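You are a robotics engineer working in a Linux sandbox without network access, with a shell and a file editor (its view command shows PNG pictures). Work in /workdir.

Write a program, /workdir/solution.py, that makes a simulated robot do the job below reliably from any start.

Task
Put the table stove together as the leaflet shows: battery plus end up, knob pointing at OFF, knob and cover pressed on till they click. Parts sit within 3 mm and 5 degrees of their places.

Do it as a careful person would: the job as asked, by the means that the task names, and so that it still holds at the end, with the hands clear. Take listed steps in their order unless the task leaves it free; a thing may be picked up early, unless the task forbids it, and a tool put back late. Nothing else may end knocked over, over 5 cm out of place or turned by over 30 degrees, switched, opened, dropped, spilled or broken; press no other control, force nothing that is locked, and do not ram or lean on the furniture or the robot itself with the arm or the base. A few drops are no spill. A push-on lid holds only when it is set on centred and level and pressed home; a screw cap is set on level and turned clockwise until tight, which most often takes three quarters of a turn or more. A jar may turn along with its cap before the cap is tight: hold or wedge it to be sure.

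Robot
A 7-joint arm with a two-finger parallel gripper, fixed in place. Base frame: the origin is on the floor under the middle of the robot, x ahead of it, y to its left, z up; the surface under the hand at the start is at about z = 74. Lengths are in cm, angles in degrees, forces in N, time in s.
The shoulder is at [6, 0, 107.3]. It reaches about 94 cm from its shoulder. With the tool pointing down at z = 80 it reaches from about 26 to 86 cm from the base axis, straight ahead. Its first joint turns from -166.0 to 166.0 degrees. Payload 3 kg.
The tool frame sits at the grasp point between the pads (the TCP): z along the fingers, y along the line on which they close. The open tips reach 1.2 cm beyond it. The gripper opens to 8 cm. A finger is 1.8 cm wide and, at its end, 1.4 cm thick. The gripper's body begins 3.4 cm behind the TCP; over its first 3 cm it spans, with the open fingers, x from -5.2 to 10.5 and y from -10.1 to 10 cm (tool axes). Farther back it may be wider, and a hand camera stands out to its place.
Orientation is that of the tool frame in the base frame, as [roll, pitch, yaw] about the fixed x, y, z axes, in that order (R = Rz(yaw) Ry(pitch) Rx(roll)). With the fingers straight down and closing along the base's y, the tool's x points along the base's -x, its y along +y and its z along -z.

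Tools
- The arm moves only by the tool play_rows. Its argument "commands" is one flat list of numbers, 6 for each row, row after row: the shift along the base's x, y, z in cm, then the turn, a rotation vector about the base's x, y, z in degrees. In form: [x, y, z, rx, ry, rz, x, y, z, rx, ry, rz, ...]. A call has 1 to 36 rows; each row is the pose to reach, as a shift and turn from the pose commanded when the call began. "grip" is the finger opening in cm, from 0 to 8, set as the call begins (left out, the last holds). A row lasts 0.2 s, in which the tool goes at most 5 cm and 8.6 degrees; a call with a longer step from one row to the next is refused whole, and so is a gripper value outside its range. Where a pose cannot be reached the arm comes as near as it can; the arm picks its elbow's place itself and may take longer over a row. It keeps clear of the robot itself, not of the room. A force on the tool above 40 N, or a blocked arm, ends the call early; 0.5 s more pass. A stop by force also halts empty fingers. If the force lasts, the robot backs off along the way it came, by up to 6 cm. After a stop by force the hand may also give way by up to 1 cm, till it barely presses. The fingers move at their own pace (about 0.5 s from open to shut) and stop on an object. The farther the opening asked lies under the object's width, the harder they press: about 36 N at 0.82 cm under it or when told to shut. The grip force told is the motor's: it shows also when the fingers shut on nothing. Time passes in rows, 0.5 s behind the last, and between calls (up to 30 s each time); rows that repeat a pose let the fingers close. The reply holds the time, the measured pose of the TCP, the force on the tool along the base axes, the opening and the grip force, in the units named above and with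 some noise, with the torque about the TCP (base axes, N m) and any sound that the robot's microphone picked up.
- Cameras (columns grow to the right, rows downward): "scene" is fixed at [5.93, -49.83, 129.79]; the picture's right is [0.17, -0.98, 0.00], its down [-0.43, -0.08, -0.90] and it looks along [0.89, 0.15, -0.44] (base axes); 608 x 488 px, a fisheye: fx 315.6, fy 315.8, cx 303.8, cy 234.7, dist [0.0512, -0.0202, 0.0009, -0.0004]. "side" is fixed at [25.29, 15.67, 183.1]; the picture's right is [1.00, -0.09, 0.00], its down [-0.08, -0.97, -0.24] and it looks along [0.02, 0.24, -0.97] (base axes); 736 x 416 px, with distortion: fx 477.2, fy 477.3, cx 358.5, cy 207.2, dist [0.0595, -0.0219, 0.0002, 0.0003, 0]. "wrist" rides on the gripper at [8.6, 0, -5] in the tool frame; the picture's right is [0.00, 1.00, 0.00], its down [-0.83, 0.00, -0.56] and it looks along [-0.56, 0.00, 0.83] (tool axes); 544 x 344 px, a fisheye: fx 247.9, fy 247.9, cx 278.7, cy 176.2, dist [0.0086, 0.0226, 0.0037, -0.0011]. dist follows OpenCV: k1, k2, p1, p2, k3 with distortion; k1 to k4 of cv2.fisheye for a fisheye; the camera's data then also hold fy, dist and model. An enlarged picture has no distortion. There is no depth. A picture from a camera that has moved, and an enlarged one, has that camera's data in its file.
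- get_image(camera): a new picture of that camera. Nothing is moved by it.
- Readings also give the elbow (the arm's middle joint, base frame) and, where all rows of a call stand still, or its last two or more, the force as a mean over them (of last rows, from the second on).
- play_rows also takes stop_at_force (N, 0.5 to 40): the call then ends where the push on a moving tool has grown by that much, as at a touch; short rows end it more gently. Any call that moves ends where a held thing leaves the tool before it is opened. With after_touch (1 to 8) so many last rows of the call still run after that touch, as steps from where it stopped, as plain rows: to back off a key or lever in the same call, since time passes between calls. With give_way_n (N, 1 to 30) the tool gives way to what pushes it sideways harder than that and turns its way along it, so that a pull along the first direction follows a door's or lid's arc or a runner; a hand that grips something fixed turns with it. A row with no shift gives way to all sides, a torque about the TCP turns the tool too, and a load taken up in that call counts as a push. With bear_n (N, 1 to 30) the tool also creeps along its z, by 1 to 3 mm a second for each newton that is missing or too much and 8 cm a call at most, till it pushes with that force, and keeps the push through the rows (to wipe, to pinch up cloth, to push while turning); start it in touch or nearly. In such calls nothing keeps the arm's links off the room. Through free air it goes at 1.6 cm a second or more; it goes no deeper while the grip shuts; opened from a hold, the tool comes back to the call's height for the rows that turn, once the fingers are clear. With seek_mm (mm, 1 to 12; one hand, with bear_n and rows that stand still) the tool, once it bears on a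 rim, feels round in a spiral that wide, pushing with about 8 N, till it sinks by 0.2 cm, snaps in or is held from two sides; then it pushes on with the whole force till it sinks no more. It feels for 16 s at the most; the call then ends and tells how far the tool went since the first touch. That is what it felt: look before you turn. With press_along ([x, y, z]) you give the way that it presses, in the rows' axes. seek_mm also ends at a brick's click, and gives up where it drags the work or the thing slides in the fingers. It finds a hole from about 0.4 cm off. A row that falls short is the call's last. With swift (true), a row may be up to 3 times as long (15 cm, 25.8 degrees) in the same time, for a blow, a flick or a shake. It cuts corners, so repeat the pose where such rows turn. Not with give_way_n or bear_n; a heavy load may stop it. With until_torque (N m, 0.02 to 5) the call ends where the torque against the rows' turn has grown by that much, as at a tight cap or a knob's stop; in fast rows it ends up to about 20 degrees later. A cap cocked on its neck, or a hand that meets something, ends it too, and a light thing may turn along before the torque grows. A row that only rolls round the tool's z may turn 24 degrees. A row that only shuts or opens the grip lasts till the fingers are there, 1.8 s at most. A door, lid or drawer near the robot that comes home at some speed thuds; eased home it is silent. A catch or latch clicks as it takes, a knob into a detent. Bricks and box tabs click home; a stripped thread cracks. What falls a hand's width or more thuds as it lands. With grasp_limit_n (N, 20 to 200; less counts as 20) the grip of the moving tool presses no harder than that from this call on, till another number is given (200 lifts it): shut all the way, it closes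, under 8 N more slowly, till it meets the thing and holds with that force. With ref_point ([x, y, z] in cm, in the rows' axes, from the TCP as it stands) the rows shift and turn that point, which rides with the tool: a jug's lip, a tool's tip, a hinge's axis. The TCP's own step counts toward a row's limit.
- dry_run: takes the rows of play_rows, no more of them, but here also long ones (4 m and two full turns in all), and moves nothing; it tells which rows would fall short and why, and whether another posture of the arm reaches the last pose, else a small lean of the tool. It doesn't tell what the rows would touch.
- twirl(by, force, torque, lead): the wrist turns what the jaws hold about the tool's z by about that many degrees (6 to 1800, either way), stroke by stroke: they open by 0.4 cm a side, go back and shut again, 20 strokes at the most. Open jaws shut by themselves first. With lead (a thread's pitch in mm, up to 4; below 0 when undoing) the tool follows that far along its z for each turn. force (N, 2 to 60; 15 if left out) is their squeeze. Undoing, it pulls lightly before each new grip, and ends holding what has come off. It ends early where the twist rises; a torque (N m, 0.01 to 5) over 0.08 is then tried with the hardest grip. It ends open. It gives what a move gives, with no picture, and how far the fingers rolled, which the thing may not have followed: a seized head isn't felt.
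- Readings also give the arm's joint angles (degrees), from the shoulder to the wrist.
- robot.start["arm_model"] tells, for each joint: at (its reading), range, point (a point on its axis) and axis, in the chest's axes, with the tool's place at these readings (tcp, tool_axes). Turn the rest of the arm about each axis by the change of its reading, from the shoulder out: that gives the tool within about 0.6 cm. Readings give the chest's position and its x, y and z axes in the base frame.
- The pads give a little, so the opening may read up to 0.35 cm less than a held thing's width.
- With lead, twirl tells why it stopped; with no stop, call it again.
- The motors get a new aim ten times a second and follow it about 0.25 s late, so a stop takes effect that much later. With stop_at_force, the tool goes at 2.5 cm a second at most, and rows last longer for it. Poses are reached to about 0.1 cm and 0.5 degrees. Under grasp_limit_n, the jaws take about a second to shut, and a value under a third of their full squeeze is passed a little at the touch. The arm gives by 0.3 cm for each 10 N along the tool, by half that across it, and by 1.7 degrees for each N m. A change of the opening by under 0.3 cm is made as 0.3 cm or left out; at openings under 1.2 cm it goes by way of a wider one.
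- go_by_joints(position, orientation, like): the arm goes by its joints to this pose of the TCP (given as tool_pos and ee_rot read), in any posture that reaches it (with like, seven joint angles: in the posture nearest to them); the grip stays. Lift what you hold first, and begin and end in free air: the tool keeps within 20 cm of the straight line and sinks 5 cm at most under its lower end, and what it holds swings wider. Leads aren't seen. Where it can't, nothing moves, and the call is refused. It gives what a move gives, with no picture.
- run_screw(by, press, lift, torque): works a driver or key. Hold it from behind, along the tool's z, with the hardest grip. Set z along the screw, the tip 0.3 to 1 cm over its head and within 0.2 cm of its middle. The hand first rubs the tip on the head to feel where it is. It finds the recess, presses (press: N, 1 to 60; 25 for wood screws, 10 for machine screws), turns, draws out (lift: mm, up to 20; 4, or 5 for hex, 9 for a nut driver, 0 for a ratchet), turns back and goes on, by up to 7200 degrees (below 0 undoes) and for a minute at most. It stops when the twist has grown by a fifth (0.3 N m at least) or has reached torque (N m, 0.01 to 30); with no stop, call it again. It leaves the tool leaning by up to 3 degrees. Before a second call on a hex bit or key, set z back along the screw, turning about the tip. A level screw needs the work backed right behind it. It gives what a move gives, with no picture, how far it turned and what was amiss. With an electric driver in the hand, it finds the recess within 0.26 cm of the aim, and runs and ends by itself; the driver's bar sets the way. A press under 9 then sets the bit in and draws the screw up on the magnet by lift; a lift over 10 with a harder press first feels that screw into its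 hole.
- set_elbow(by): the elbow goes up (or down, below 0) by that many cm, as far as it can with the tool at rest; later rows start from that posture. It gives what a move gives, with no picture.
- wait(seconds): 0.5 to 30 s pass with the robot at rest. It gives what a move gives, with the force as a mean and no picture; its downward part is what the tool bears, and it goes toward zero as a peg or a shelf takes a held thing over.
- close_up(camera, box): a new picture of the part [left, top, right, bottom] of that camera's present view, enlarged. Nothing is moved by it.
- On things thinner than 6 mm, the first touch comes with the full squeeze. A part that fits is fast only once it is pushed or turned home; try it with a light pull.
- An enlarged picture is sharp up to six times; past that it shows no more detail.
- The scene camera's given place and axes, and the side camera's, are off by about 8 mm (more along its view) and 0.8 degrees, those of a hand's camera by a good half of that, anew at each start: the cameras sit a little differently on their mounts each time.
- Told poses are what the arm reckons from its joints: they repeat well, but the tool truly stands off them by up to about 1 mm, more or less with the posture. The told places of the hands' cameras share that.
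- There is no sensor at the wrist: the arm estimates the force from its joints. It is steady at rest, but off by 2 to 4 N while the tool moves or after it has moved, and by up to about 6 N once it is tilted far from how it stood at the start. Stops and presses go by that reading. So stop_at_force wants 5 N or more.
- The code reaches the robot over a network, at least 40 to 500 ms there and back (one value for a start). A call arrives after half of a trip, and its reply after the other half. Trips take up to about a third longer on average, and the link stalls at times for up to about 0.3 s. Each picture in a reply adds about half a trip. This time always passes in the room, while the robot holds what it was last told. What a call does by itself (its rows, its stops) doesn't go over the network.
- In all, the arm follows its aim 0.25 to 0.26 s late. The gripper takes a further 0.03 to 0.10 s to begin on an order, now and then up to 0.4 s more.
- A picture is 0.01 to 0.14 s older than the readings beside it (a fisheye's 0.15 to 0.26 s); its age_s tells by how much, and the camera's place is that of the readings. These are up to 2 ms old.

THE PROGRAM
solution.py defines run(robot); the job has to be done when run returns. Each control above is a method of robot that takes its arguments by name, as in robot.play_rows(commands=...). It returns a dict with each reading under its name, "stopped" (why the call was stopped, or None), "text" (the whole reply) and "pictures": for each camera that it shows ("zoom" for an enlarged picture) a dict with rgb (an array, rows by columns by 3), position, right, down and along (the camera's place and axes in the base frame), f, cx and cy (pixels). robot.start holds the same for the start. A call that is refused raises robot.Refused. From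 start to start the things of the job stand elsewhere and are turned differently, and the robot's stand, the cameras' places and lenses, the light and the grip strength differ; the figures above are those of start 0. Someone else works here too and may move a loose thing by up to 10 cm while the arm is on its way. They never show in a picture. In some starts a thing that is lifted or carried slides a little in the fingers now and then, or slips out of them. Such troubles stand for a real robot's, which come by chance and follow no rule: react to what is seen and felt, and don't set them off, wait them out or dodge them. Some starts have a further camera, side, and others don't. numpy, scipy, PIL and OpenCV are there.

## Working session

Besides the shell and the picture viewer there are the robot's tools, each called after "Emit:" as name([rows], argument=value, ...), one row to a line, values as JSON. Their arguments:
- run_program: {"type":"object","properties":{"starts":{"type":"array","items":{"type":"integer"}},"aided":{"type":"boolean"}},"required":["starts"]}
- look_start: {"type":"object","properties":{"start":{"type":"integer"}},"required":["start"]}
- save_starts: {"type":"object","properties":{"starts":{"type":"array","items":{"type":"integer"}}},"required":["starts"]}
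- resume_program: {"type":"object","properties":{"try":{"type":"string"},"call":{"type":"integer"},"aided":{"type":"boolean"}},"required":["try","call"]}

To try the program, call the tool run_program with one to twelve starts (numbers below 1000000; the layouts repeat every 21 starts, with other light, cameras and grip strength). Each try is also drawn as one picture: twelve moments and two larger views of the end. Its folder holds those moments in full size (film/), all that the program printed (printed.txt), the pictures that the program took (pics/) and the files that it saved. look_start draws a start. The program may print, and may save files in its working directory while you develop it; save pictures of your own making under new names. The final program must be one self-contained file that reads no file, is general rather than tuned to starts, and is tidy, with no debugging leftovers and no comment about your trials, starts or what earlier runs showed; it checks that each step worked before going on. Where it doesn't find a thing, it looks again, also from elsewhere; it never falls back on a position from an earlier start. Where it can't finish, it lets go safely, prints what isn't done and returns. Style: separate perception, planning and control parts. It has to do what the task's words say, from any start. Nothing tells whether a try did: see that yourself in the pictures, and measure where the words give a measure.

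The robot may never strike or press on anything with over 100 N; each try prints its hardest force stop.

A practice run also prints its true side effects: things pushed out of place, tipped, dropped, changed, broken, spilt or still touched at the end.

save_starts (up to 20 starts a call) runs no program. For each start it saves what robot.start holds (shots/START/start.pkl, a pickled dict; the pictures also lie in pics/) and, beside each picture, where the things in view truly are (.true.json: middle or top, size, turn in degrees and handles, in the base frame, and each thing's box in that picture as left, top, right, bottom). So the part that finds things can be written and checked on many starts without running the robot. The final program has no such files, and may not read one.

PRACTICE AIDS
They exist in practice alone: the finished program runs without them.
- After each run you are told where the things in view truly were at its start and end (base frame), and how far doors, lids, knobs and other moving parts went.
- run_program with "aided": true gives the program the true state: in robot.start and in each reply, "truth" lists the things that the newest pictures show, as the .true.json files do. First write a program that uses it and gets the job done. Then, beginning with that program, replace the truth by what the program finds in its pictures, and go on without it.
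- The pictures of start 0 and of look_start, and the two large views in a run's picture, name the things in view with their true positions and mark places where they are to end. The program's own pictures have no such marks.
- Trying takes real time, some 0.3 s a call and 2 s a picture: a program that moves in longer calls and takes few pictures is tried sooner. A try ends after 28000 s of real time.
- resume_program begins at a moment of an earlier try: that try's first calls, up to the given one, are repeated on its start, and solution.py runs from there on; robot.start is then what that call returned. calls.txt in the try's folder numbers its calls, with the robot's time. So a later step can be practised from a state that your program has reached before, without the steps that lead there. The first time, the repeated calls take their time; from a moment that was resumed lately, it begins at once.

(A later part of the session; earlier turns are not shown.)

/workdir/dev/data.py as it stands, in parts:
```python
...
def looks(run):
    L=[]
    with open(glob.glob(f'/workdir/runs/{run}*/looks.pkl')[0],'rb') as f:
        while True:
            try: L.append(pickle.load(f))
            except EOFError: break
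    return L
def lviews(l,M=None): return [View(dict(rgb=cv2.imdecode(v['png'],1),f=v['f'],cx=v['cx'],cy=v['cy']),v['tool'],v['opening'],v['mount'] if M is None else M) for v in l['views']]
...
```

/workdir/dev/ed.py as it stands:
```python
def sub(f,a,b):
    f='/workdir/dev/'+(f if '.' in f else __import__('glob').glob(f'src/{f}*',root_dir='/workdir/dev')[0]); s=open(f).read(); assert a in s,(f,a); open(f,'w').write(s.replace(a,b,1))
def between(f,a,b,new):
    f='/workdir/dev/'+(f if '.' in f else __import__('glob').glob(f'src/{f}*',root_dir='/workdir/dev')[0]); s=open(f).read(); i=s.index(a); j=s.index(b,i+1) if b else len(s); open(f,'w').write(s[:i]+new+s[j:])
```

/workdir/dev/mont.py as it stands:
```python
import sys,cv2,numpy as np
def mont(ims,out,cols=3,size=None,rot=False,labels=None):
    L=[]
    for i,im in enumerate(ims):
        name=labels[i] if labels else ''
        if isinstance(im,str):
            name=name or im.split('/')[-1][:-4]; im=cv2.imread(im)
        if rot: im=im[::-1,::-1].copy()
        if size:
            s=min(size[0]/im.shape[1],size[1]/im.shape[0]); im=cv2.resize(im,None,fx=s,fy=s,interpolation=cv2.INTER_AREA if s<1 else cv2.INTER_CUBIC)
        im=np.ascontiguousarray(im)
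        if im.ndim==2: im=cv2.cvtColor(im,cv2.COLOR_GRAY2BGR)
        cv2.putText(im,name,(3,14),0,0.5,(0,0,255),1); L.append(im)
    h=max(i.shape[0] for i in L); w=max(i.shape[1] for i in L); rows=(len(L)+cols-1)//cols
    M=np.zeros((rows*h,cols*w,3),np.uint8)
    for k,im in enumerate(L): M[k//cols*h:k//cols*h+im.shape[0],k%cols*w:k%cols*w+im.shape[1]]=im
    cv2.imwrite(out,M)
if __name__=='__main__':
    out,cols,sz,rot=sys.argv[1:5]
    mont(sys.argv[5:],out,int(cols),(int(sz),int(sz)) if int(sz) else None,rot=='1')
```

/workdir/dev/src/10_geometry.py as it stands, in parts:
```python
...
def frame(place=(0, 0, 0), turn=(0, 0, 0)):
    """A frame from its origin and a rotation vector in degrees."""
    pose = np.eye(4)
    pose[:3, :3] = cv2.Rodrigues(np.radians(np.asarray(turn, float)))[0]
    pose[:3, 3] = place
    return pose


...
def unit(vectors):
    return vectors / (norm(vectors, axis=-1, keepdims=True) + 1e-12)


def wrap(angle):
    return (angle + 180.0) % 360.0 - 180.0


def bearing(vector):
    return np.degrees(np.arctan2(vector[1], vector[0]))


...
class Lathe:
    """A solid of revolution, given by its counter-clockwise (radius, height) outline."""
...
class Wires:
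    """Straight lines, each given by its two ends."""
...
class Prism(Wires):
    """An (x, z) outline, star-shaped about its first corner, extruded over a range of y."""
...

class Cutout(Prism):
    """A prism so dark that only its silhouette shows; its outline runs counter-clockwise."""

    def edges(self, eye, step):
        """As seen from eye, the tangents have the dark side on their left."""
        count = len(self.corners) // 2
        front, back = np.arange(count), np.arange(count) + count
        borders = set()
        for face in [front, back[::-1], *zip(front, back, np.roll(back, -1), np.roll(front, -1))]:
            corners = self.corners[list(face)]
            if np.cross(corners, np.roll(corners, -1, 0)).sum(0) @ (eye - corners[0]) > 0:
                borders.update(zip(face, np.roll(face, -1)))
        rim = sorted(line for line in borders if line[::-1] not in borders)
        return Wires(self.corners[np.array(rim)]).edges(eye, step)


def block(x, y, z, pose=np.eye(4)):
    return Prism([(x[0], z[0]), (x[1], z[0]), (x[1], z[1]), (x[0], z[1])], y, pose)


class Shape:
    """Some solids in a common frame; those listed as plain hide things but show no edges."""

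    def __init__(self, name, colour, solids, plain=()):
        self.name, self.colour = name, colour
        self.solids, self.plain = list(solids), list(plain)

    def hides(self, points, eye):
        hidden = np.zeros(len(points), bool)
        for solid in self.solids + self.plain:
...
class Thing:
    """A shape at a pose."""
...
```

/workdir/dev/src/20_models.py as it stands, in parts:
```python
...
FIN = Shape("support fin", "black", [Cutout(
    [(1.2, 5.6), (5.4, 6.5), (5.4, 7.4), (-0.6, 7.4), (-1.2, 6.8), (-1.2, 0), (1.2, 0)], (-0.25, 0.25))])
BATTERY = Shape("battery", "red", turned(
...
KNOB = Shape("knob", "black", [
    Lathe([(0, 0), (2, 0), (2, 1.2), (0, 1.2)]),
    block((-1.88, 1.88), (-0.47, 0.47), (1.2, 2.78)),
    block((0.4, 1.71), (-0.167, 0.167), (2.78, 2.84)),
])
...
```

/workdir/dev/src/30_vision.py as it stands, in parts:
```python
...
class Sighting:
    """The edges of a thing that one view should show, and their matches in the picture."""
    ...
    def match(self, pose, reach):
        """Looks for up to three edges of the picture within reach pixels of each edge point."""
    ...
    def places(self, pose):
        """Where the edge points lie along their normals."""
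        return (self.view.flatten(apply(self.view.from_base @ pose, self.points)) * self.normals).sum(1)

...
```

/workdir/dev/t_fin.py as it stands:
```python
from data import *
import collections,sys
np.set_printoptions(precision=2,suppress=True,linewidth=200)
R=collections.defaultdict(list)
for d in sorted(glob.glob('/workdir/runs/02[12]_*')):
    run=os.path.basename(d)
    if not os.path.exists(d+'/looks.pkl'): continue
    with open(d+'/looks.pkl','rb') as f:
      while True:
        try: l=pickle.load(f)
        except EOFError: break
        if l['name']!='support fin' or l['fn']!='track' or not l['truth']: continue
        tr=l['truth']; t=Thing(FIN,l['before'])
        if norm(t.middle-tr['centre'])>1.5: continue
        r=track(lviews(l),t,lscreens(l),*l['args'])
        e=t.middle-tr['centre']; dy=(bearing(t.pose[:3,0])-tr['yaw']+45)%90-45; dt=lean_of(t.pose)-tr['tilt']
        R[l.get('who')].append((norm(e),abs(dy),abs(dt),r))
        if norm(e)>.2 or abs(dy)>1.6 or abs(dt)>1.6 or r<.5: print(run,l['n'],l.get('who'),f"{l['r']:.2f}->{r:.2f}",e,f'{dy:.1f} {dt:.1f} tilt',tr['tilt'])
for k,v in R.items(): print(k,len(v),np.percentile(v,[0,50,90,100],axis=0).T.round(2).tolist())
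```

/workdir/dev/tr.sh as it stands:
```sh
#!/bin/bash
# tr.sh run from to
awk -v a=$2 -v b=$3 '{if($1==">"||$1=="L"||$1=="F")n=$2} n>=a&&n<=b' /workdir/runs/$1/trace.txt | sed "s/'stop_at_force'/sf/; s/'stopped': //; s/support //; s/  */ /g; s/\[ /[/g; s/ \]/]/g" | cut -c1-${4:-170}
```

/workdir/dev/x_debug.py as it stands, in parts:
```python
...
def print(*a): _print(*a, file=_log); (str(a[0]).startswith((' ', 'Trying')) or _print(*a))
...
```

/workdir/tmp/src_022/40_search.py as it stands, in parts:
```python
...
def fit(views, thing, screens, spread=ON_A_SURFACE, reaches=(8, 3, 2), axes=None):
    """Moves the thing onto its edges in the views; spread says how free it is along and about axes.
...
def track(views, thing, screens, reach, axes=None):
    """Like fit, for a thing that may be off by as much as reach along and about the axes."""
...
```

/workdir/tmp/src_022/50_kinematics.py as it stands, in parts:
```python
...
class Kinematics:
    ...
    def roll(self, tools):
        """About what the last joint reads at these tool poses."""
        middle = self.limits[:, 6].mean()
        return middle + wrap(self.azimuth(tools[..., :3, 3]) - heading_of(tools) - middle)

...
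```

View /workdir/tmp/m.png

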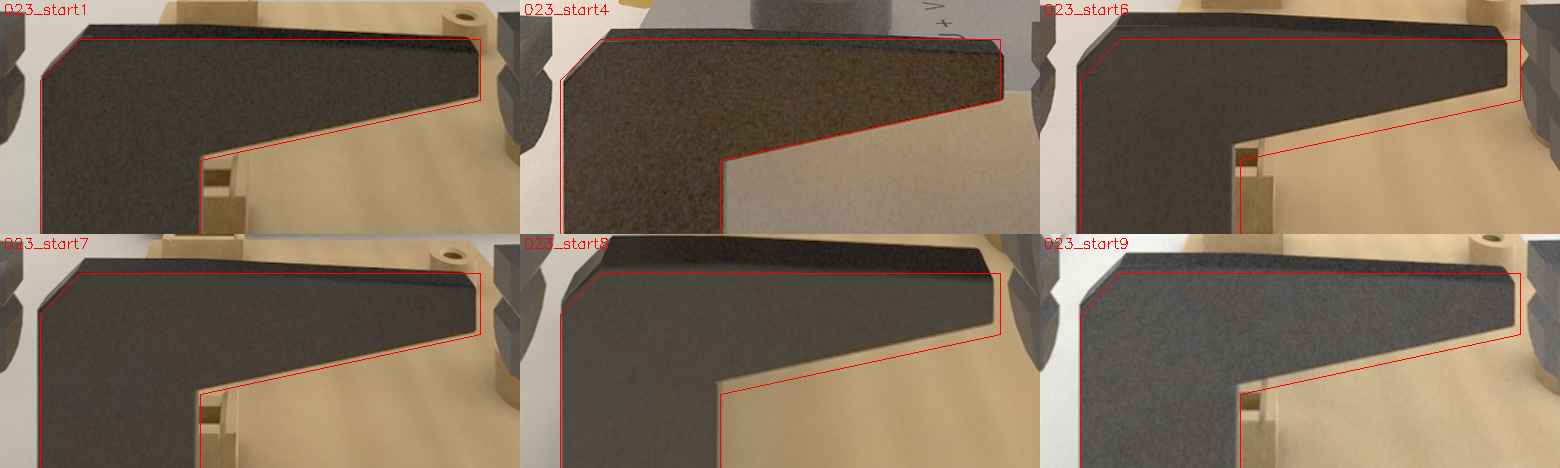

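```bash
cd /workdir/dev; python - <<'E'
from ed import *
sub('20','(5.4, 7.4), (-0.6','(5.4, 7.2), (1.2, 7.4), (-0.6')
sub('t_fin.py','02[12]_*','023_*')
E
python t_fin.py; grep -h "knob" ../runs/023_start{1,6,7,8,9}/trace.txt | grep "^  L" | sed 's/  */ /g' | cut -c1-130
```

```text
023_start1 283 look_on_seat 0.65->0.78 [ 0.08  0.1  -0.32] 0.4 2.2 tilt 0
023_start1 351 look_on_seat 0.68->0.82 [-0.04  0.19 -0.43] -0.1 1.9 tilt 0
023_start4 301 look_in_hand 0.67->0.76 [-0.13  0.1  -0.17] -0.8 0.2 tilt 0
023_start4 352 look_at 0.63->0.72 [ 0.03 -0.05 -0.01] -1.6 0.0 tilt 0
023_start6 318 look_at 0.82->0.89 [-0.09  0.25 -0.  ] 0.4 0.0 tilt 0
023_start6 323 look_in_hand 0.67->0.61 [0.19 0.07 0.33] 5.4 0.6 tilt 1
023_start6 348 look_in_hand 0.59->0.70 [-0.03  0.16 -0.1 ] -1.1 3.1 tilt 1
023_start6 402 look_at 0.73->0.83 [ 0.19  0.08 -0.01] -0.1 0.0 tilt 0
023_start6 407 look_in_hand 0.71->0.81 [0.18 0.06 0.1 ] 1.0 1.2 tilt 2
023_start6 420 look_in_hand 0.69->0.81 [-0.08  0.19  0.09] 1.7 -1.4 tilt 2
023_start6 438 look_at 0.78->0.91 [-0.07  0.34 -0.  ] 0.4 0.0 tilt 0
023_start6 443 look_in_hand 0.66->0.72 [0.12 0.17 0.17] 2.1 0.7 tilt 0
023_start6 468 look_at 0.75->0.84 [ 0.03  0.11 -0.01] -0.9 -7.6 tilt 90
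023_start6 471 look_at 0.57->0.74 [ 0.05  0.16 -0.01] -1.3 -7.6 tilt 90
023_start6 475 look_in_hand 0.77->0.88 [0.02 0.19 0.19] 0.3 -1.3 tilt 90
023_start6 483 look_in_hand 0.75->0.88 [-0.05  0.1   0.07] -3.2 2.1 tilt 1
023_start6 489 look_in_hand 0.70->0.84 [0.04 0.07 0.08] -3.8 -0.7 tilt 1
023_start6 498 look_in_hand 0.75->0.88 [0.   0.07 0.05] -1.7 0.8 tilt 3
023_start6 518 look_on_seat 0.75->0.86 [ 0.03  0.06 -0.11] -3.4 -0.9 tilt 6
023_start6 534 look_at 0.69->0.69 [0.06 0.08 0.01] -0.1 -1.7 tilt 6
023_start6 537 look_at 0.74->0.72 [0.08 0.56 0.01] -0.4 -1.7 tilt 6
023_start6 541 look_in_hand 0.76->0.79 [ 0.04  0.39 -0.06] 0.1 -1.7 tilt 6
023_start6 547 look_in_hand 0.84->0.83 [ 0.04  0.38 -0.07] 0.1 -1.4 tilt 3
023_start6 553 look_in_hand 0.77->0.77 [0.02 0.83 0.04] 0.3 -2.0 tilt 4
023_start6 561 look_on_seat 0.66->0.67 [-0.08 -0.21  0.19] 0.5 -5.4 tilt 6
023_start7 313 look_in_hand 0.67->0.79 [ 0.06  0.12 -0.05] 0.4 -2.0 tilt 4
023_start7 372 find_on_seat 0.47->0.46 [ 0.09 -0.14 -1.42] -0.3 2.1 tilt 3
023_start7 378 look_at 0.75->0.75 [ 0.68  0.86 -1.26] -0.6 1.7 tilt 3
023_start7 381 look_at 0.49->0.49 [ 0.15  0.42 -1.26] 2.0 1.7 tilt 3
023_start7 385 look_in_hand 0.72->0.72 [ 0.33  0.36 -0.  ] -0.2 4.2 tilt 5
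023_start7 394 look_in_hand 0.74->0.74 [0.34 0.41 0.  ] -0.0 -7.2 tilt 8
023_start7 400 look_in_hand 0.74->0.74 [ 0.38  0.36 -0.07] -0.0 -7.5 tilt 8
023_start7 411 look_on_seat 0.66->0.67 [-0.22 -0.27 -0.04] -0.8 -28.6 tilt 29
023_start7 437 look_in_hand 0.63->0.74 [ 0.17  0.12 -0.02] -0.6 0.3 tilt 0
023_start8 314 look_in_hand 0.61->0.72 [ 0.04  0.07 -0.07] 0.1 3.4 tilt 1
023_start8 336 look_in_hand 0.58->0.75 [ 0.04 -0.03  0.03] 1.2 4.1 tilt 1
023_start8 345 look_in_hand 0.63->0.75 [-0.01 -0.06  0.07] 2.4 0.5 tilt 7
023_start8 351 look_in_hand 0.68->0.71 [ 0.12 -0.13  0.02] 6.3 0.0 tilt 1
023_start8 357 look_in_hand 0.60->0.63 [ 0.09 -0.08  0.04] 4.1 -0.4 tilt 1
023_start8 366 look_in_hand 0.66->0.67 [ 0.23 -0.22  0.06] 7.9 0.1 tilt 4
023_start8 372 look_in_hand 0.61->0.63 [ 0.13 -0.19  0.04] 7.6 -0.6 tilt 1
023_start8 378 look_in_hand 0.59->0.56 [ 0.21 -0.16  0.08] 7.8 0.3 tilt 0
023_start8 387 look_in_hand 0.66->0.63 [ 0.22 -0.3   0.04] 10.7 0.9 tilt 6
023_start8 393 look_in_hand 0.60->0.61 [ 0.28 -0.32  0.06] 10.7 0.2 tilt 1
023_start8 399 look_in_hand 0.63->0.64 [ 0.32 -0.32  0.09] 13.2 0.2 tilt 1
023_start8 442 look_in_hand 0.76->0.69 [ 0.08 -0.16  0.24] 1.2 -1.2 tilt 93
023_start9 641 look_on_seat 0.63->0.77 [ 0.1  -0.07 -0.47] 1.2 3.2 tilt 0
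look_at 54 [[0.01, 0.09, 0.2, 1.67], [0.0, 0.34, 0.67, 2.0], [0.0, 0.01, 1.41, 7.55], [0.49, 0.83, 0.92, 0.96]]
look_in_hand 90 [[0.05, 0.16, 0.37, 0.83], [0.02, 0.64, 3.82, 13.15], [0.01, 0.45, 1.73, 7.53], [0.56, 0.78, 0.88, 0.92]]
look_on_seat 23 [[0.07, 0.14, 0.35, 0.49], [0.01, 0.42, 0.95, 3.38], [0.15, 0.46, 2.96, 28.56], [0.67, 0.82, 0.85, 0.87]]
find_on_seat 2 [[0.11, 0.77, 1.29, 1.43], [0.18, 0.25, 0.31, 0.33], [1.55, 1.85, 2.08, 2.14], [0.46, 0.6, 0.71, 0.74]]
 L 499 look_at knob 0.63 [-0.02 0. -0.01] [-0. -0. -0.4] err [ 0.01 -0.05 0.03] yaw -61.0 tilt 0 0.0
 L 503 look_at knob 0.49 [-0.01 0. -0.01] [ 0. -0. 3.2] err [ 0.01 -0.04 0.04] yaw -61.0 tilt 0 0.0
 L 507 look_in_hand knob 0.46 [-0.01 0.02 0.03] [ 0. 0.5 -0.2] err [ 0.05 -0.07 0.03] yaw -61.0 tilt 0 0.5
 L 513 look_in_hand knob 0.49 [ 0. -0.01 -0.02] [ 0.3 -0.1 -4.1] err [ 0.06 -0.07 0.01] yaw -43.0 tilt 1 0.7
 L 519 look_in_hand knob 0.47 [-0. -0. -0.] [ 0. -0. -0.] err [ 0.01 -0.04 0.02] yaw -46.0 tilt 0 0.3
 L 528 look_on_seat knob 0.57 [ 0. 0.01 -0.02] [-0.1 -0.2 -0. ] err [ 0.06 -0.05 0.09] yaw -46.0 tilt 0 0.2
 L 675 look_at knob 0.71 [ 0.07 0.09 -0.02] [-0. 0. -0.2] err [0.06 0.1 0.04] yaw 145.0 tilt 0 0.0
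 L 678 look_at knob 0.59 [-0.06 -0.01 -0.01] [-0. -0. -2.2] err [0.12 0.1 0.06] yaw 145.0 tilt 0 0.0
 L 684 look_in_hand knob 0.57 [ 0.04 -0.01 -0.02] [0.1 0.4 0.2] err [0.01 0.12 0.08] yaw 145.0 tilt 0 0.4
 L 691 look_in_hand knob 0.57 [-0. -0.01 0. ] [-0.1 -0. 0.1] err [-0.01 0.12 0.05] yaw -51.0 tilt 1 0.9
 L 697 look_in_hand knob 0.57 [-0. 0. 0.] [-0.2 -0. -0.3] err [-0.02 0.12 0.1 ] yaw -51.0 tilt 1 0.7
 L 706 look_on_seat knob 0.64 [ 0.03 0. -0.05] [ 0.2 -0.2 1.5] err [-0.01 0.14 0.12] yaw -51.0 tilt 0 0.3
 L 543 look_at knob 0.74 [-0.02 0.01 -0.02] [-0.1 0. 0.5] err [0.01 0.02 0.05] yaw 87.0 tilt 0 0.0
 L 547 look_at knob 0.04 [-0.17 0.88 -0.03] [-0.7 -0. 3.9] err [ 9.2 -0.92 0.05] yaw 89.0 tilt 0 0.0
 L 595 look_at knob 0.72 [-0.01 -0.03 -0.02] [ 0.1 -0. -0.2] err [0.03 0.02 0.01] yaw 89.0 tilt 0 0.0
 L 599 look_at knob 0.61 [-0. -0.01 -0.02] [ 0.3 0. -0.7] err [0.01 0.01 0.02] yaw 89.0 tilt 0 0.0
 L 603 look_in_hand knob 0.57 [ 0.01 0.01 -0.01] [-0.2 0. -0.2] err [ 0.03 -0.02 0.02] yaw 89.0 tilt 0 0.3
 L 611 look_in_hand knob 0.69 [-0.01 -0. 0.01] [0. 0.2 0.4] err [ 0.02 -0.02 0.05] yaw -4.0 tilt 0 0.3
 L 617 look_in_hand knob 0.56 [ 0. -0. -0.01] [ 0. -0.1 -0.1] err [0.08 0.07 0.02] yaw -4.0 tilt 0 0.2
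 L 629 look_on_seat knob 0.69 [ 0.03 0.04 -0.03] [-0.2 0.4 1.8] err [ 0.04 -0. 0.11] yaw -4.0 tilt 0 0.7
 L 655 look_at knob 0.71 [-0.03 0.01 -0.04] [ 2. -0. -3.4] err [0.01 0.01 0.03] yaw 29.0 tilt 0 0.0
 L 658 look_at knob 0.60 [ 0.02 0.01 -0.02] [-0.2 -0. 0.3] err [0. 0.01 0.05] yaw 29.0 tilt 0 0.0
 L 662 look_in_hand knob 0.61 [ 0.01 -0.01 -0.01] [ 0.2 -0.2 0.1] err [0.02 0.06 0.05] yaw 29.0 tilt 0 0.4
 L 669 look_in_hand knob 0.54 [ 0.02 0. -0.01] [ 0. 0.3 -0.8] err [0.03 0.06 0.12] yaw -92.0 tilt 0 0.5
 L 675 look_in_hand knob 0.55 [-0. 0. -0.] [-0. -0.2 -0.3] err [-0. 0.01 0.04] yaw -93.0 tilt 0 0.2
 L 684 look_on_seat knob 0.72 [ 0.05 0.01 -0.03] [-0.1 0.3 -0.7] err [-0.02 0. 0.08] yaw -93.0 tilt 0 0.5
 L 724 look_at knob 0.65 [ 0.08 -0.03 0. ] [-0.5 -0. 2.7] err [-0.09 0.05 0.04] yaw 151.0 tilt 0 0.0
 L 727 look_at knob 0.50 [-0.05 -0.01 0. ] [-0.1 -0. 0.5] err [-0.06 0.01 0.03] yaw 151.0 tilt 0 0.0
 L 731 look_in_hand knob 0.55 [ 0.02 -0. -0.01] [ 0.3 0.2 -0.9] err [-0.06 0.02 0.03] yaw 151.0 tilt 0 0.3
 L 738 look_in_hand knob 0.48 [ 0.01 0. -0.02] [-0. -0.2 -0.5] err [-0.03 -0.04 0.03] yaw -45.0 tilt 0 0.2
 L 744 look_in_hand knob 0.47 [-0.04 -0.01 0.05] [-0.2 0.1 1.9] err [-0.01 0.03 -0.01] yaw -46.0 tilt 0 0.1
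 L 753 look_on_seat knob 0.61 [ 0.02 -0.02 -0.06] [0.1 0.3 0.9] err [0.03 0.05 0.15] yaw -44.0 tilt 0 0.3
```

```bash
cd /workdir/dev; ./tr.sh 023_start7 350 412 140 | grep -v "fit_stove"; cd ../runs/023_start7/ov; python /workdir/dev/mont.py /workdir/tmp/m.png 4 400 0 $(ls | awk -F_ '$1>=353 && $1<=411' | grep -E "^(35[3-9]|36.|372|378|385|411)" | head -12)
```

```text
 L 353 look_in_hand fin 0.65 [-0.09 -0.01 -0.05] [-0.7 -0.9 1.9] err [0.09 -0.08 0.03] yaw -139.0 tilt 1 1.1
 > 354 t=630 n=5 {sf: 8} [38.67 -6.77 88.06] F [-0.2 -1.2 0.3] w 6.53 42.4 
 > 355 t=632 n=22 {sf: 7} [38.68 -6.76 87.57] F [1.3 -1. 1.9] w 6.53 42.4 {'row 6: FORCE; LINE'}
 > 356 t=634 n=19 {sf: 10} [38.69 -6.79 87.57] F [1.6 -3.2 2.7] w 6.53 42.2 {'row 5: FORCE; LINE'}
 > 357 t=641 n=4 {'bear_n': 10, 'seek_mm': 3, 'press_along': [0, 0, -1]} [38.98 -6.97 85.97] F [1.3 -2.3 -0.8] w 6.53 42.0 {'row 4: it sank 
 > 358 t=642 n=2 [38.97 -6.98 85.96] F [1.2 -2.4 0.] w 6.53 42.4 
 > 359 t=644 n=4 {'grip': 7.53} [38.97 -6.97 85.96] F [1.5 -2.5 0.] w 7.52 0.1 
 > 360 t=647 n=11 [38.98 -6.97 93.96] F [0.8 0.5 -0.2] w 7.52 0.1 
 L 363 look_on_seat fin 0.67 [-0.09 0.01 0.22] [0.5 3.9 -0.4] err [0.04 -0.06 -0.22] yaw -138.0 tilt 3 3.9
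 > 364 t=652 n=11 [40.31 -7.78 96.97] F [-0.6 -1.7 0.7] w 7.52 0.0 
 > 367 t=658 n=22 [39.79 -12.43 95.89] F [2.2 -0.4 1.5] w 7.52 0.2 
 > 368 t=660 n=4 [39.72 -12.66 95.9] F [0.6 -0.2 -0.3] w 7.52 0.0 
 L 372 find_on_seat fin 0.47 [-0.52 -0.01 1.09] [-2.3 4. -0.9] err [0.09 -0.13 -1.24] yaw -138.0 tilt 3 4.7
 L 372 find_on_seat fin 0.46 [0.04 -0.07 0.01] [0.5 0.3 0.3] err [0.06 -0.16 -1.26] yaw -138.0 tilt 3 4.7
 G fin cost 8.8 w 0.5 open 2.3 roll -56 pitch -21 (0.7s)
 > 373 t=668 n=16 [38.09 -8.81 92.18] F [0.5 -2.4 1.6] w 7.52 0.1 
 > 374 t=669 n=4 {'grip': 2.3} [38.1 -8.81 92.19] F [0.5 -2.3 1.6] w 2.34 0.1 
 L 378 look_at fin 0.75 [-0.38 0.37 -0.11] [-0.1 -0. 0.3] err [0.12 0.37 -1.26] yaw -138.0 tilt 3 4.7
 > 379 t=677 n=21 {sf: 8} [37.77 -7.79 84.2] F [0.7 -2. 0.7] w 2.34 0.1 
 L 381 look_at fin 0.49 [-0.04 -0.09 -0.02] [0.9 0.2 -2.5] err [0.15 0.42 -1.26] yaw -138.0 tilt 3 4.7
 > 382 t=680 n=4 {'grip': 0} [37.82 -7.83 84.22] F [4. -4.8 0.7] w 0.51 42.1 
 > 383 t=682 n=7 [37.69 -7.8 85.96] F [0.2 -1.3 -0.6] w 0.51 42.1 
 L 385 look_in_hand fin 0.72 [-0.32 -0.01 -1.13] [-0.8 -9.2 2.3] err [0.32 0.35 0.01] yaw -139.0 tilt 5 9.2
 > 386 t=687 n=6 {sf: 10} [37.37 -7.84 88.12] F [-0.3 -0.1 -0.1] w 0.51 42.5 
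 L 394 look_in_hand fin 0.74 [-0.06 0.01 -0.1] [0. -0.7 -0.1] err [0.34 0.41 0.] yaw -138.0 tilt 8 0.8
 > 395 t=694 n=8 {sf: 8} [37.4 -7.8 86.42] F [0.6 0.6 -0.6] w 0.51 41.8 
 L 400 look_in_hand fin 0.74 [-0.06 0. 0.04] [-0. -0.1 -0.] err [0.38 0.36 -0.07] yaw -138.0 tilt 8 0.5
 > 401 t=698 n=5 {sf: 8} [37.41 -7.8 86.42] F [0.6 0.6 -0.6] w 0.51 41.9 
 > 402 t=701 n=21 {sf: 7} [37.46 -7.82 85.63] F [-0.4 -1.2 2.1] w 0.51 41.7 {'row 9: FORCE; LINE'}
 > 403 t=702 n=16 {sf: 10} [37.49 -7.8 85.61] F [-0.4 -0.9 2.2] w 0.51 42.3 {'row 4: FORCE; LINE'}
 > 404 t=704 n=16 {sf: 13} [37.49 -7.78 85.6] F [-0.4 -0.6 1.8] w 0.51 42.3 {'row 5: FORCE; LINE'}
 > 405 t=706 n=16 {sf: 16} [37.52 -7.76 85.57] F [0.2 0.3 1.1] w 0.51 42.6 {'row 7: FORCE; LINE'}
 > 406 t=707 n=2 [37.45 -7.78 85.59] F [0.5 0.4 1.4] w 0.51 41.7 
 > 407 t=709 n=4 {'grip': 1.51} [37.43 -7.79 85.59] F [1. 0.5 0.8] w 1.5 0.0 
 > 408 t=712 n=11 [37.34 -7.82 93.57] F [1.5 -0.3 1.] w 1.5 0.0 
 L 411 look_on_seat fin 0.66 [0.02 0. -0.03] [-0. -0.1 1.] err [-0.22 -0.28 -0.02] yaw -138.0 tilt 29 0.4
 G fin cost 0.0 w 6.6 open 8.0 roll -125 pitch 0 (0.4s)
 > 412 t=718 n=18 [56.67 -33.09 89.78] F [0.1 -1.1 1.6] w 1.5 0.0 
```

View /workdir/tmp/m.png

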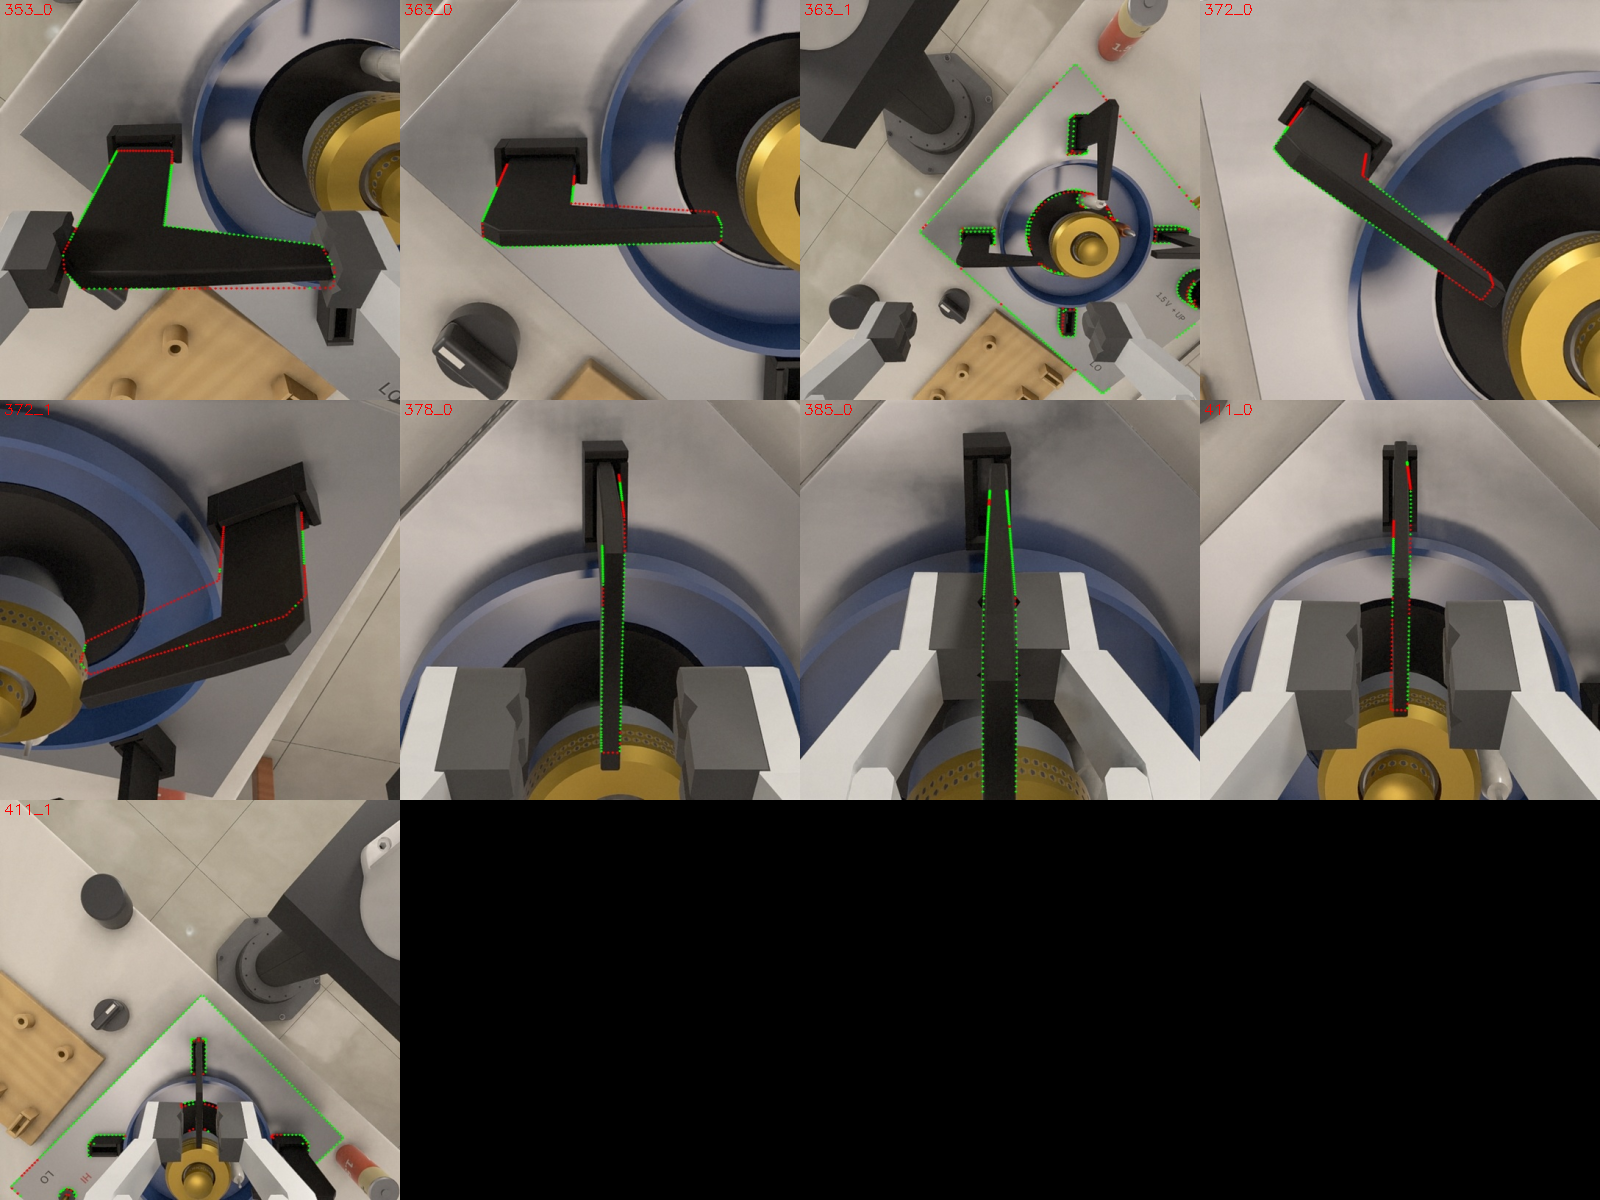

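```bash
cd /workdir/runs; grep -h "look_on_seat" 023_start*/trace.txt | grep -E "cover|cap|battery" | sed 's/  */ /g' | cut -c1-130; python /workdir/dev/mont.py /workdir/tmp/m.png 4 400 0 023_start6/ov/{675,678,697,706}_0.jpg 023_start1/ov/{503,519}_0.jpg $(for s in 1 6; do echo 023_start$s/ov/$(grep "look_on_seat battery cover" 023_start$s/trace.txt | awk '{print $2}')_0.jpg; done)
```

```text
 L 241 look_on_seat centre cap 0.78 [-0.03 -0.01 -0.31] [-0.3 1.1 -0. ] err [-0. -0.13 0.17] yaw 27.0 tilt 0 1.2
 L 451 look_on_seat battery 0.77 [-0. -0. 0.01] [-0.4 -0. -0. ] err [-0. 0.01 0.01] yaw -75.0 tilt 0 0.4
 L 485 look_on_seat battery cover 0.76 [ 0.01 -0. -0.03] [-0. 0.1 0. ] err [ 0.08 0.04 -0.01] yaw 143.0 tilt 0 0.1
 L 288 look_on_seat centre cap 0.71 [ 0.01 0.02 -0.09] [ 0.4 0.3 -0. ] err [-0. -0.1 0.02] yaw -91.0 tilt 1 0.5
 L 264 look_on_seat centre cap 0.84 [-0.02 -0.01 -0.62] [-0. 0.1 -0. ] err [-0.11 0.04 0.17] yaw -22.0 tilt 0 0.2
 L 309 look_on_seat centre cap 0.90 [ 0.01 0.04 -0.07] [ 1. -0.1 0. ] err [-0.08 0.1 0.13] yaw -23.0 tilt 0 1.0
 L 625 look_on_seat battery 0.79 [ 0. -0. 0.02] [-0.1 -0.2 0. ] err [-0.04 0.17 0.05] yaw 95.0 tilt 0 0.3
 L 659 look_on_seat battery cover 0.85 [ 0.02 -0. -0.04] [ 0.1 0.2 -0. ] err [0.04 0.25 0.08] yaw -167.0 tilt 0 0.2
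 L 260 look_on_seat centre cap 0.90 [ 0.01 -0.03 -0.07] [-0.2 0.2 0. ] err [-0.04 -0.01 0.05] yaw -96.0 tilt 0 0.3
 L 488 look_on_seat battery 0.85 [-0. -0. 0.03] [-0.3 0. -0.1] err [0.06 0.09 0. ] yaw -34.0 tilt 0 0.3
 L 536 look_on_seat battery cover 0.83 [ 0.01 -0. -0.02] [-0. 0.2 -0. ] err [ 0.14 0.06 -0.02] yaw -165.0 tilt 0 0.1
 L 253 look_on_seat centre cap 0.89 [ 0. -0.02 -0.12] [-0.1 1. -0. ] err [-0.02 -0.01 0.08] yaw -95.0 tilt 1 0.9
 L 607 look_on_seat battery 0.79 [-0. 0. 0.02] [ 0. -0.1 0. ] err [ 0.05 0.08 -0.02] yaw -58.0 tilt 0 0.1
 L 641 look_on_seat battery cover 0.81 [-0.01 0. -0.01] [0. 0. 0.] err [ 0.04 0.16 -0.01] yaw 70.0 tilt 0 0.1
 L 493 look_on_seat centre cap 0.83 [ 0.01 -0.02 -0.14] [-0.5 0.4 -0. ] err [-0.1 0.03 0.04] yaw -29.0 tilt 1 0.5
 L 676 look_on_seat battery 0.77 [-0. -0. 0.01] [0.1 0.2 0. ] err [-0. -0. 0.02] yaw 59.0 tilt 0 0.2
 L 710 look_on_seat battery cover 0.76 [ 0.02 0. -0.03] [0.1 0. 0. ] err [0.03 0.1 0.03] yaw 84.0 tilt 0 0.1
```

View /workdir/tmp/m.png

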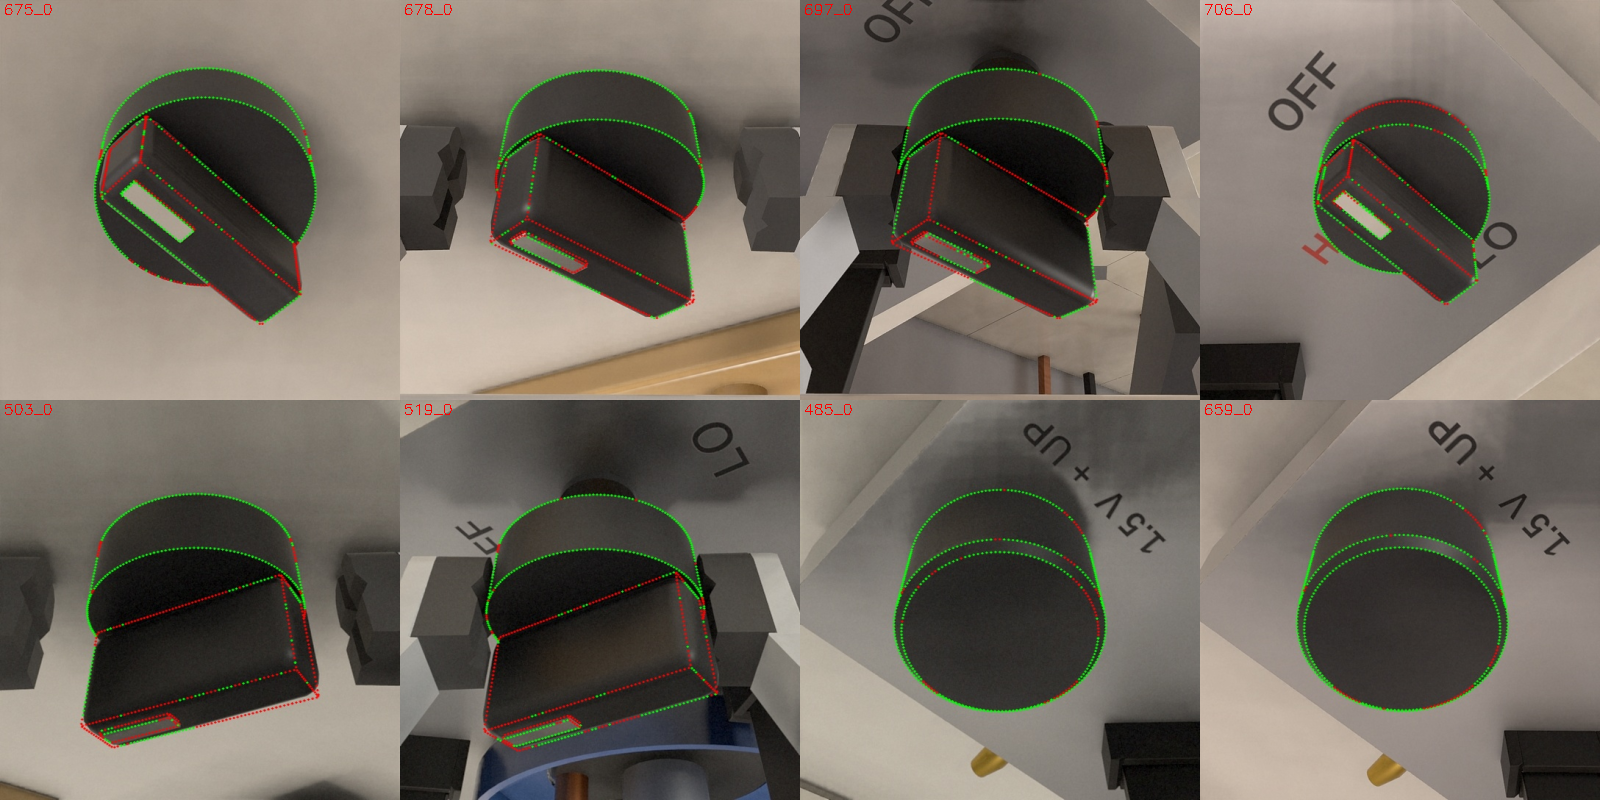

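```bash
cd /workdir/dev; ./tr.sh 023_start1 477 494 140 | grep -v fit_stove; python - <<'E'
from ed import *
between('10','class Cutout(Prism):','class Shape:','''class Cutout(Prism):
    """A prism of which only the silhouette shows, grown by a rounding; its outline runs counter-clockwise."""

    def __init__(self, outline, depth, rounding=0.0):
        super().__init__(outline, depth)
        self.rounding = rounding

    def edges(self, eye, step):
        """As seen from eye, the tangents have the solid on their left."""
        front, back = np.arange(len(self.corners)).reshape(2, -1)
        borders = set()
        for face in [front, back[::-1], *zip(front, back, np.roll(back, -1), np.roll(front, -1))]:
            corners = self.corners[list(face)]
            if np.cross(corners, np.roll(corners, -1, 0)).sum(0) @ (eye - corners[0]) > 0:
                borders.update(zip(face, np.roll(face, -1)))
        rim = sorted(line for line in borders if line[::-1] not in borders)
        points, tangents = Wires(self.corners[np.array(rim)]).edges(eye, step)
        return points + self.rounding * unit(np.cross(tangents, eye - points)), tangents


def rectangle(x, z):
    return [(x[0], z[0]), (x[1], z[0]), (x[1], z[1]), (x[0], z[1])]


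def block(x, y, z, pose=np.eye(4)):
    return Prism(rectangle(x, z), y, pose)


''')
E
cat > t.py <<'E'
from data import *
from scipy.optimize import minimize
np.set_printoptions(precision=2,suppress=True,linewidth=200)
D=[]
for run in ('023_start1','023_start6','023_start7','023_start8','023_start9'):
    for l in looks(run):
        if l['name']=='knob' and l['fn']=='track' and l['r']>.3 and l['who']!='look_on_seat': D.append((l,lviews(l)))
def shape(p):
    L,W,H,r,a,b,w,h=p
    return Shape('knob','black',[Lathe([(0,0),(2,0),(2,1.2),(0,1.2)]),Cutout(rectangle((r-L,L-r),(1.0,H-r)),(r-W,W-r),r),block((a,b),(-w,w),(H,H+h))])
def ev(S,show=False):
    out=[];P=[]
    for l,v in D:
        p=l['after']; p=p@frame(turn=Z*wrap(l['truth']['yaw']+90-bearing(p[:3,0])+(2.5 if show and len(out)%2 else -2.5 if show else 0))); t=Thing(S,p)
        r=track(v,t,[],*l['args']) if show else fit(v,t,[],(.1,.1,.02,.2,.2,1),(3,2)); out.append((r,wrap(bearing(t.pose[:3,0])-90-l['truth']['yaw']))); P.append(t.pose)
    out=np.array(out)
    if show: print(out[:,0].mean(), out[:,1].round(1))
    return P
ev(KNOB,True)
p=np.array([1.9,.5,2.8,.2,.4,1.7,.17,.04])
for it in range(3):
    P=ev(shape(p))
    def sc(p):
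        S=shape(p); tot=0
        for (l,v),pose in zip(D,P):
            s=Sighting(v[0],Thing(S,pose),[]); s.match(pose,3); tot+=(s.trust*np.exp(-.5*((s.targets-s.places(pose)[:,None])/1.2)**2)).max(1).mean()
        return tot/len(D)
    for k in range(8):
        c=[p+np.eye(8)[k]*d*(2 if k==3 else 1) for d in (-.03,-.02,-.01,0,.01,.02,.03)]; c=[q for q in c if q[7]>.005]; p=max(c,key=sc)
    print(p,sc(p))
ev(shape(p),True)
E
python t.py
```

```text
 > 477 t=852 n=5 {sf: 8} [59.56 49.15 83.02] F [0.6 1. 2.4] w 4.93 37.0 
 > 478 t=856 n=20 {sf: 7} [59.57 49.18 81.3] F [0.2 1.7 2.1] w 4.93 36.5 {'row 18: FORCE; LINE'}
 > 479 t=861 n=22 {sf: 26} [59.57 49.14 81.14] F [-7.6 -6.7 22.7] w 4.93 37.0 {'heard': 'snap'}
 > 480 t=862 n=4 [59.57 49.14 81.14] F [-3.6 -3. 12.] w 4.93 36.3 
 > 481 t=864 n=4 {'grip': 5.93} [59.56 49.14 81.14] F [0.6 0.5 0.6] w 5.94 0.0 
 > 482 t=867 n=11 [59.5 49.16 88.58] F [0.5 2. 1.3] w 5.94 0.1 
 L 485 look_on_seat battery cover 0.76 [0.01 -0. -0.03] [-0. 0.1 0.] err [0.08 0.04 -0.01] yaw 143.0 tilt 0 0.1
 > 486 t=870 n=5 [59.51 49.16 89.08] F [1.2 0.7 0.8] w 5.94 0.1 
 > 487 t=872 n=4 {'grip': 8} [59.51 49.16 89.08] F [1.1 0.7 0.8] w 7.99 0.1 
 > 488 t=876 n=16 [59.62 48.9 91.13] F [0.8 0.7 0.5] w 7.99 0.1 
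 > 491 t=881 n=10 [55.26 44.83 89.36] F [-0.6 -0.5 2.1] w 7.99 0.0 
 L 493 find_on_seat battery cover 0.83 [-0.01 0.03 -0.01] [0.1 0.1 0.] err [0.16 -0.14 -0.03] yaw 143.0 tilt 0 0.1
 L 493 find_on_seat battery cover 0.83 [-0. 0. 0.] [-0. -0. 0.1] err [0.16 -0.14 -0.03] yaw 143.0 tilt 0 0.0
 G knob cost 0.0 w 4.0 open 5.8 roll -63 pitch 0 (2.9s)
 > 494 t=889 n=16 [54.09 23.31 83.43] F [1.2 0.2 2.3] w 7.99 0.0 
0.5790108898059436 [ 0.4  1.4 -2.6  2.2  0.4  1.1  2.8  3.1  1.1  3.2  0.4  0.3  1.1  1.4  0.6  1.4  0.1 -0.5 -0.7  0.8  0.2  0.7  0.3  1.6 -3.2  2.6]
[1.93 0.53 2.8  0.2  0.4  1.71 0.16 0.04] 0.6059717281550447
[1.96 0.53 2.8  0.2  0.4  1.71 0.16 0.04] 0.6545292832251268
[1.99 0.53 2.8  0.2  0.4  1.71 0.16 0.04] 0.6679044162202766
0.7838066047016263 [-0.2 -0.2 -0.1  0.2 -0.9  1.5  1.9  1.3  0.2  1.1  0.5  0.2  0.2 -0.1 -0.6  1.9 -0.3 -0.4 -0.5  1.   0.3  0.5  0.6 -0.2 -1.  -0.1]
```

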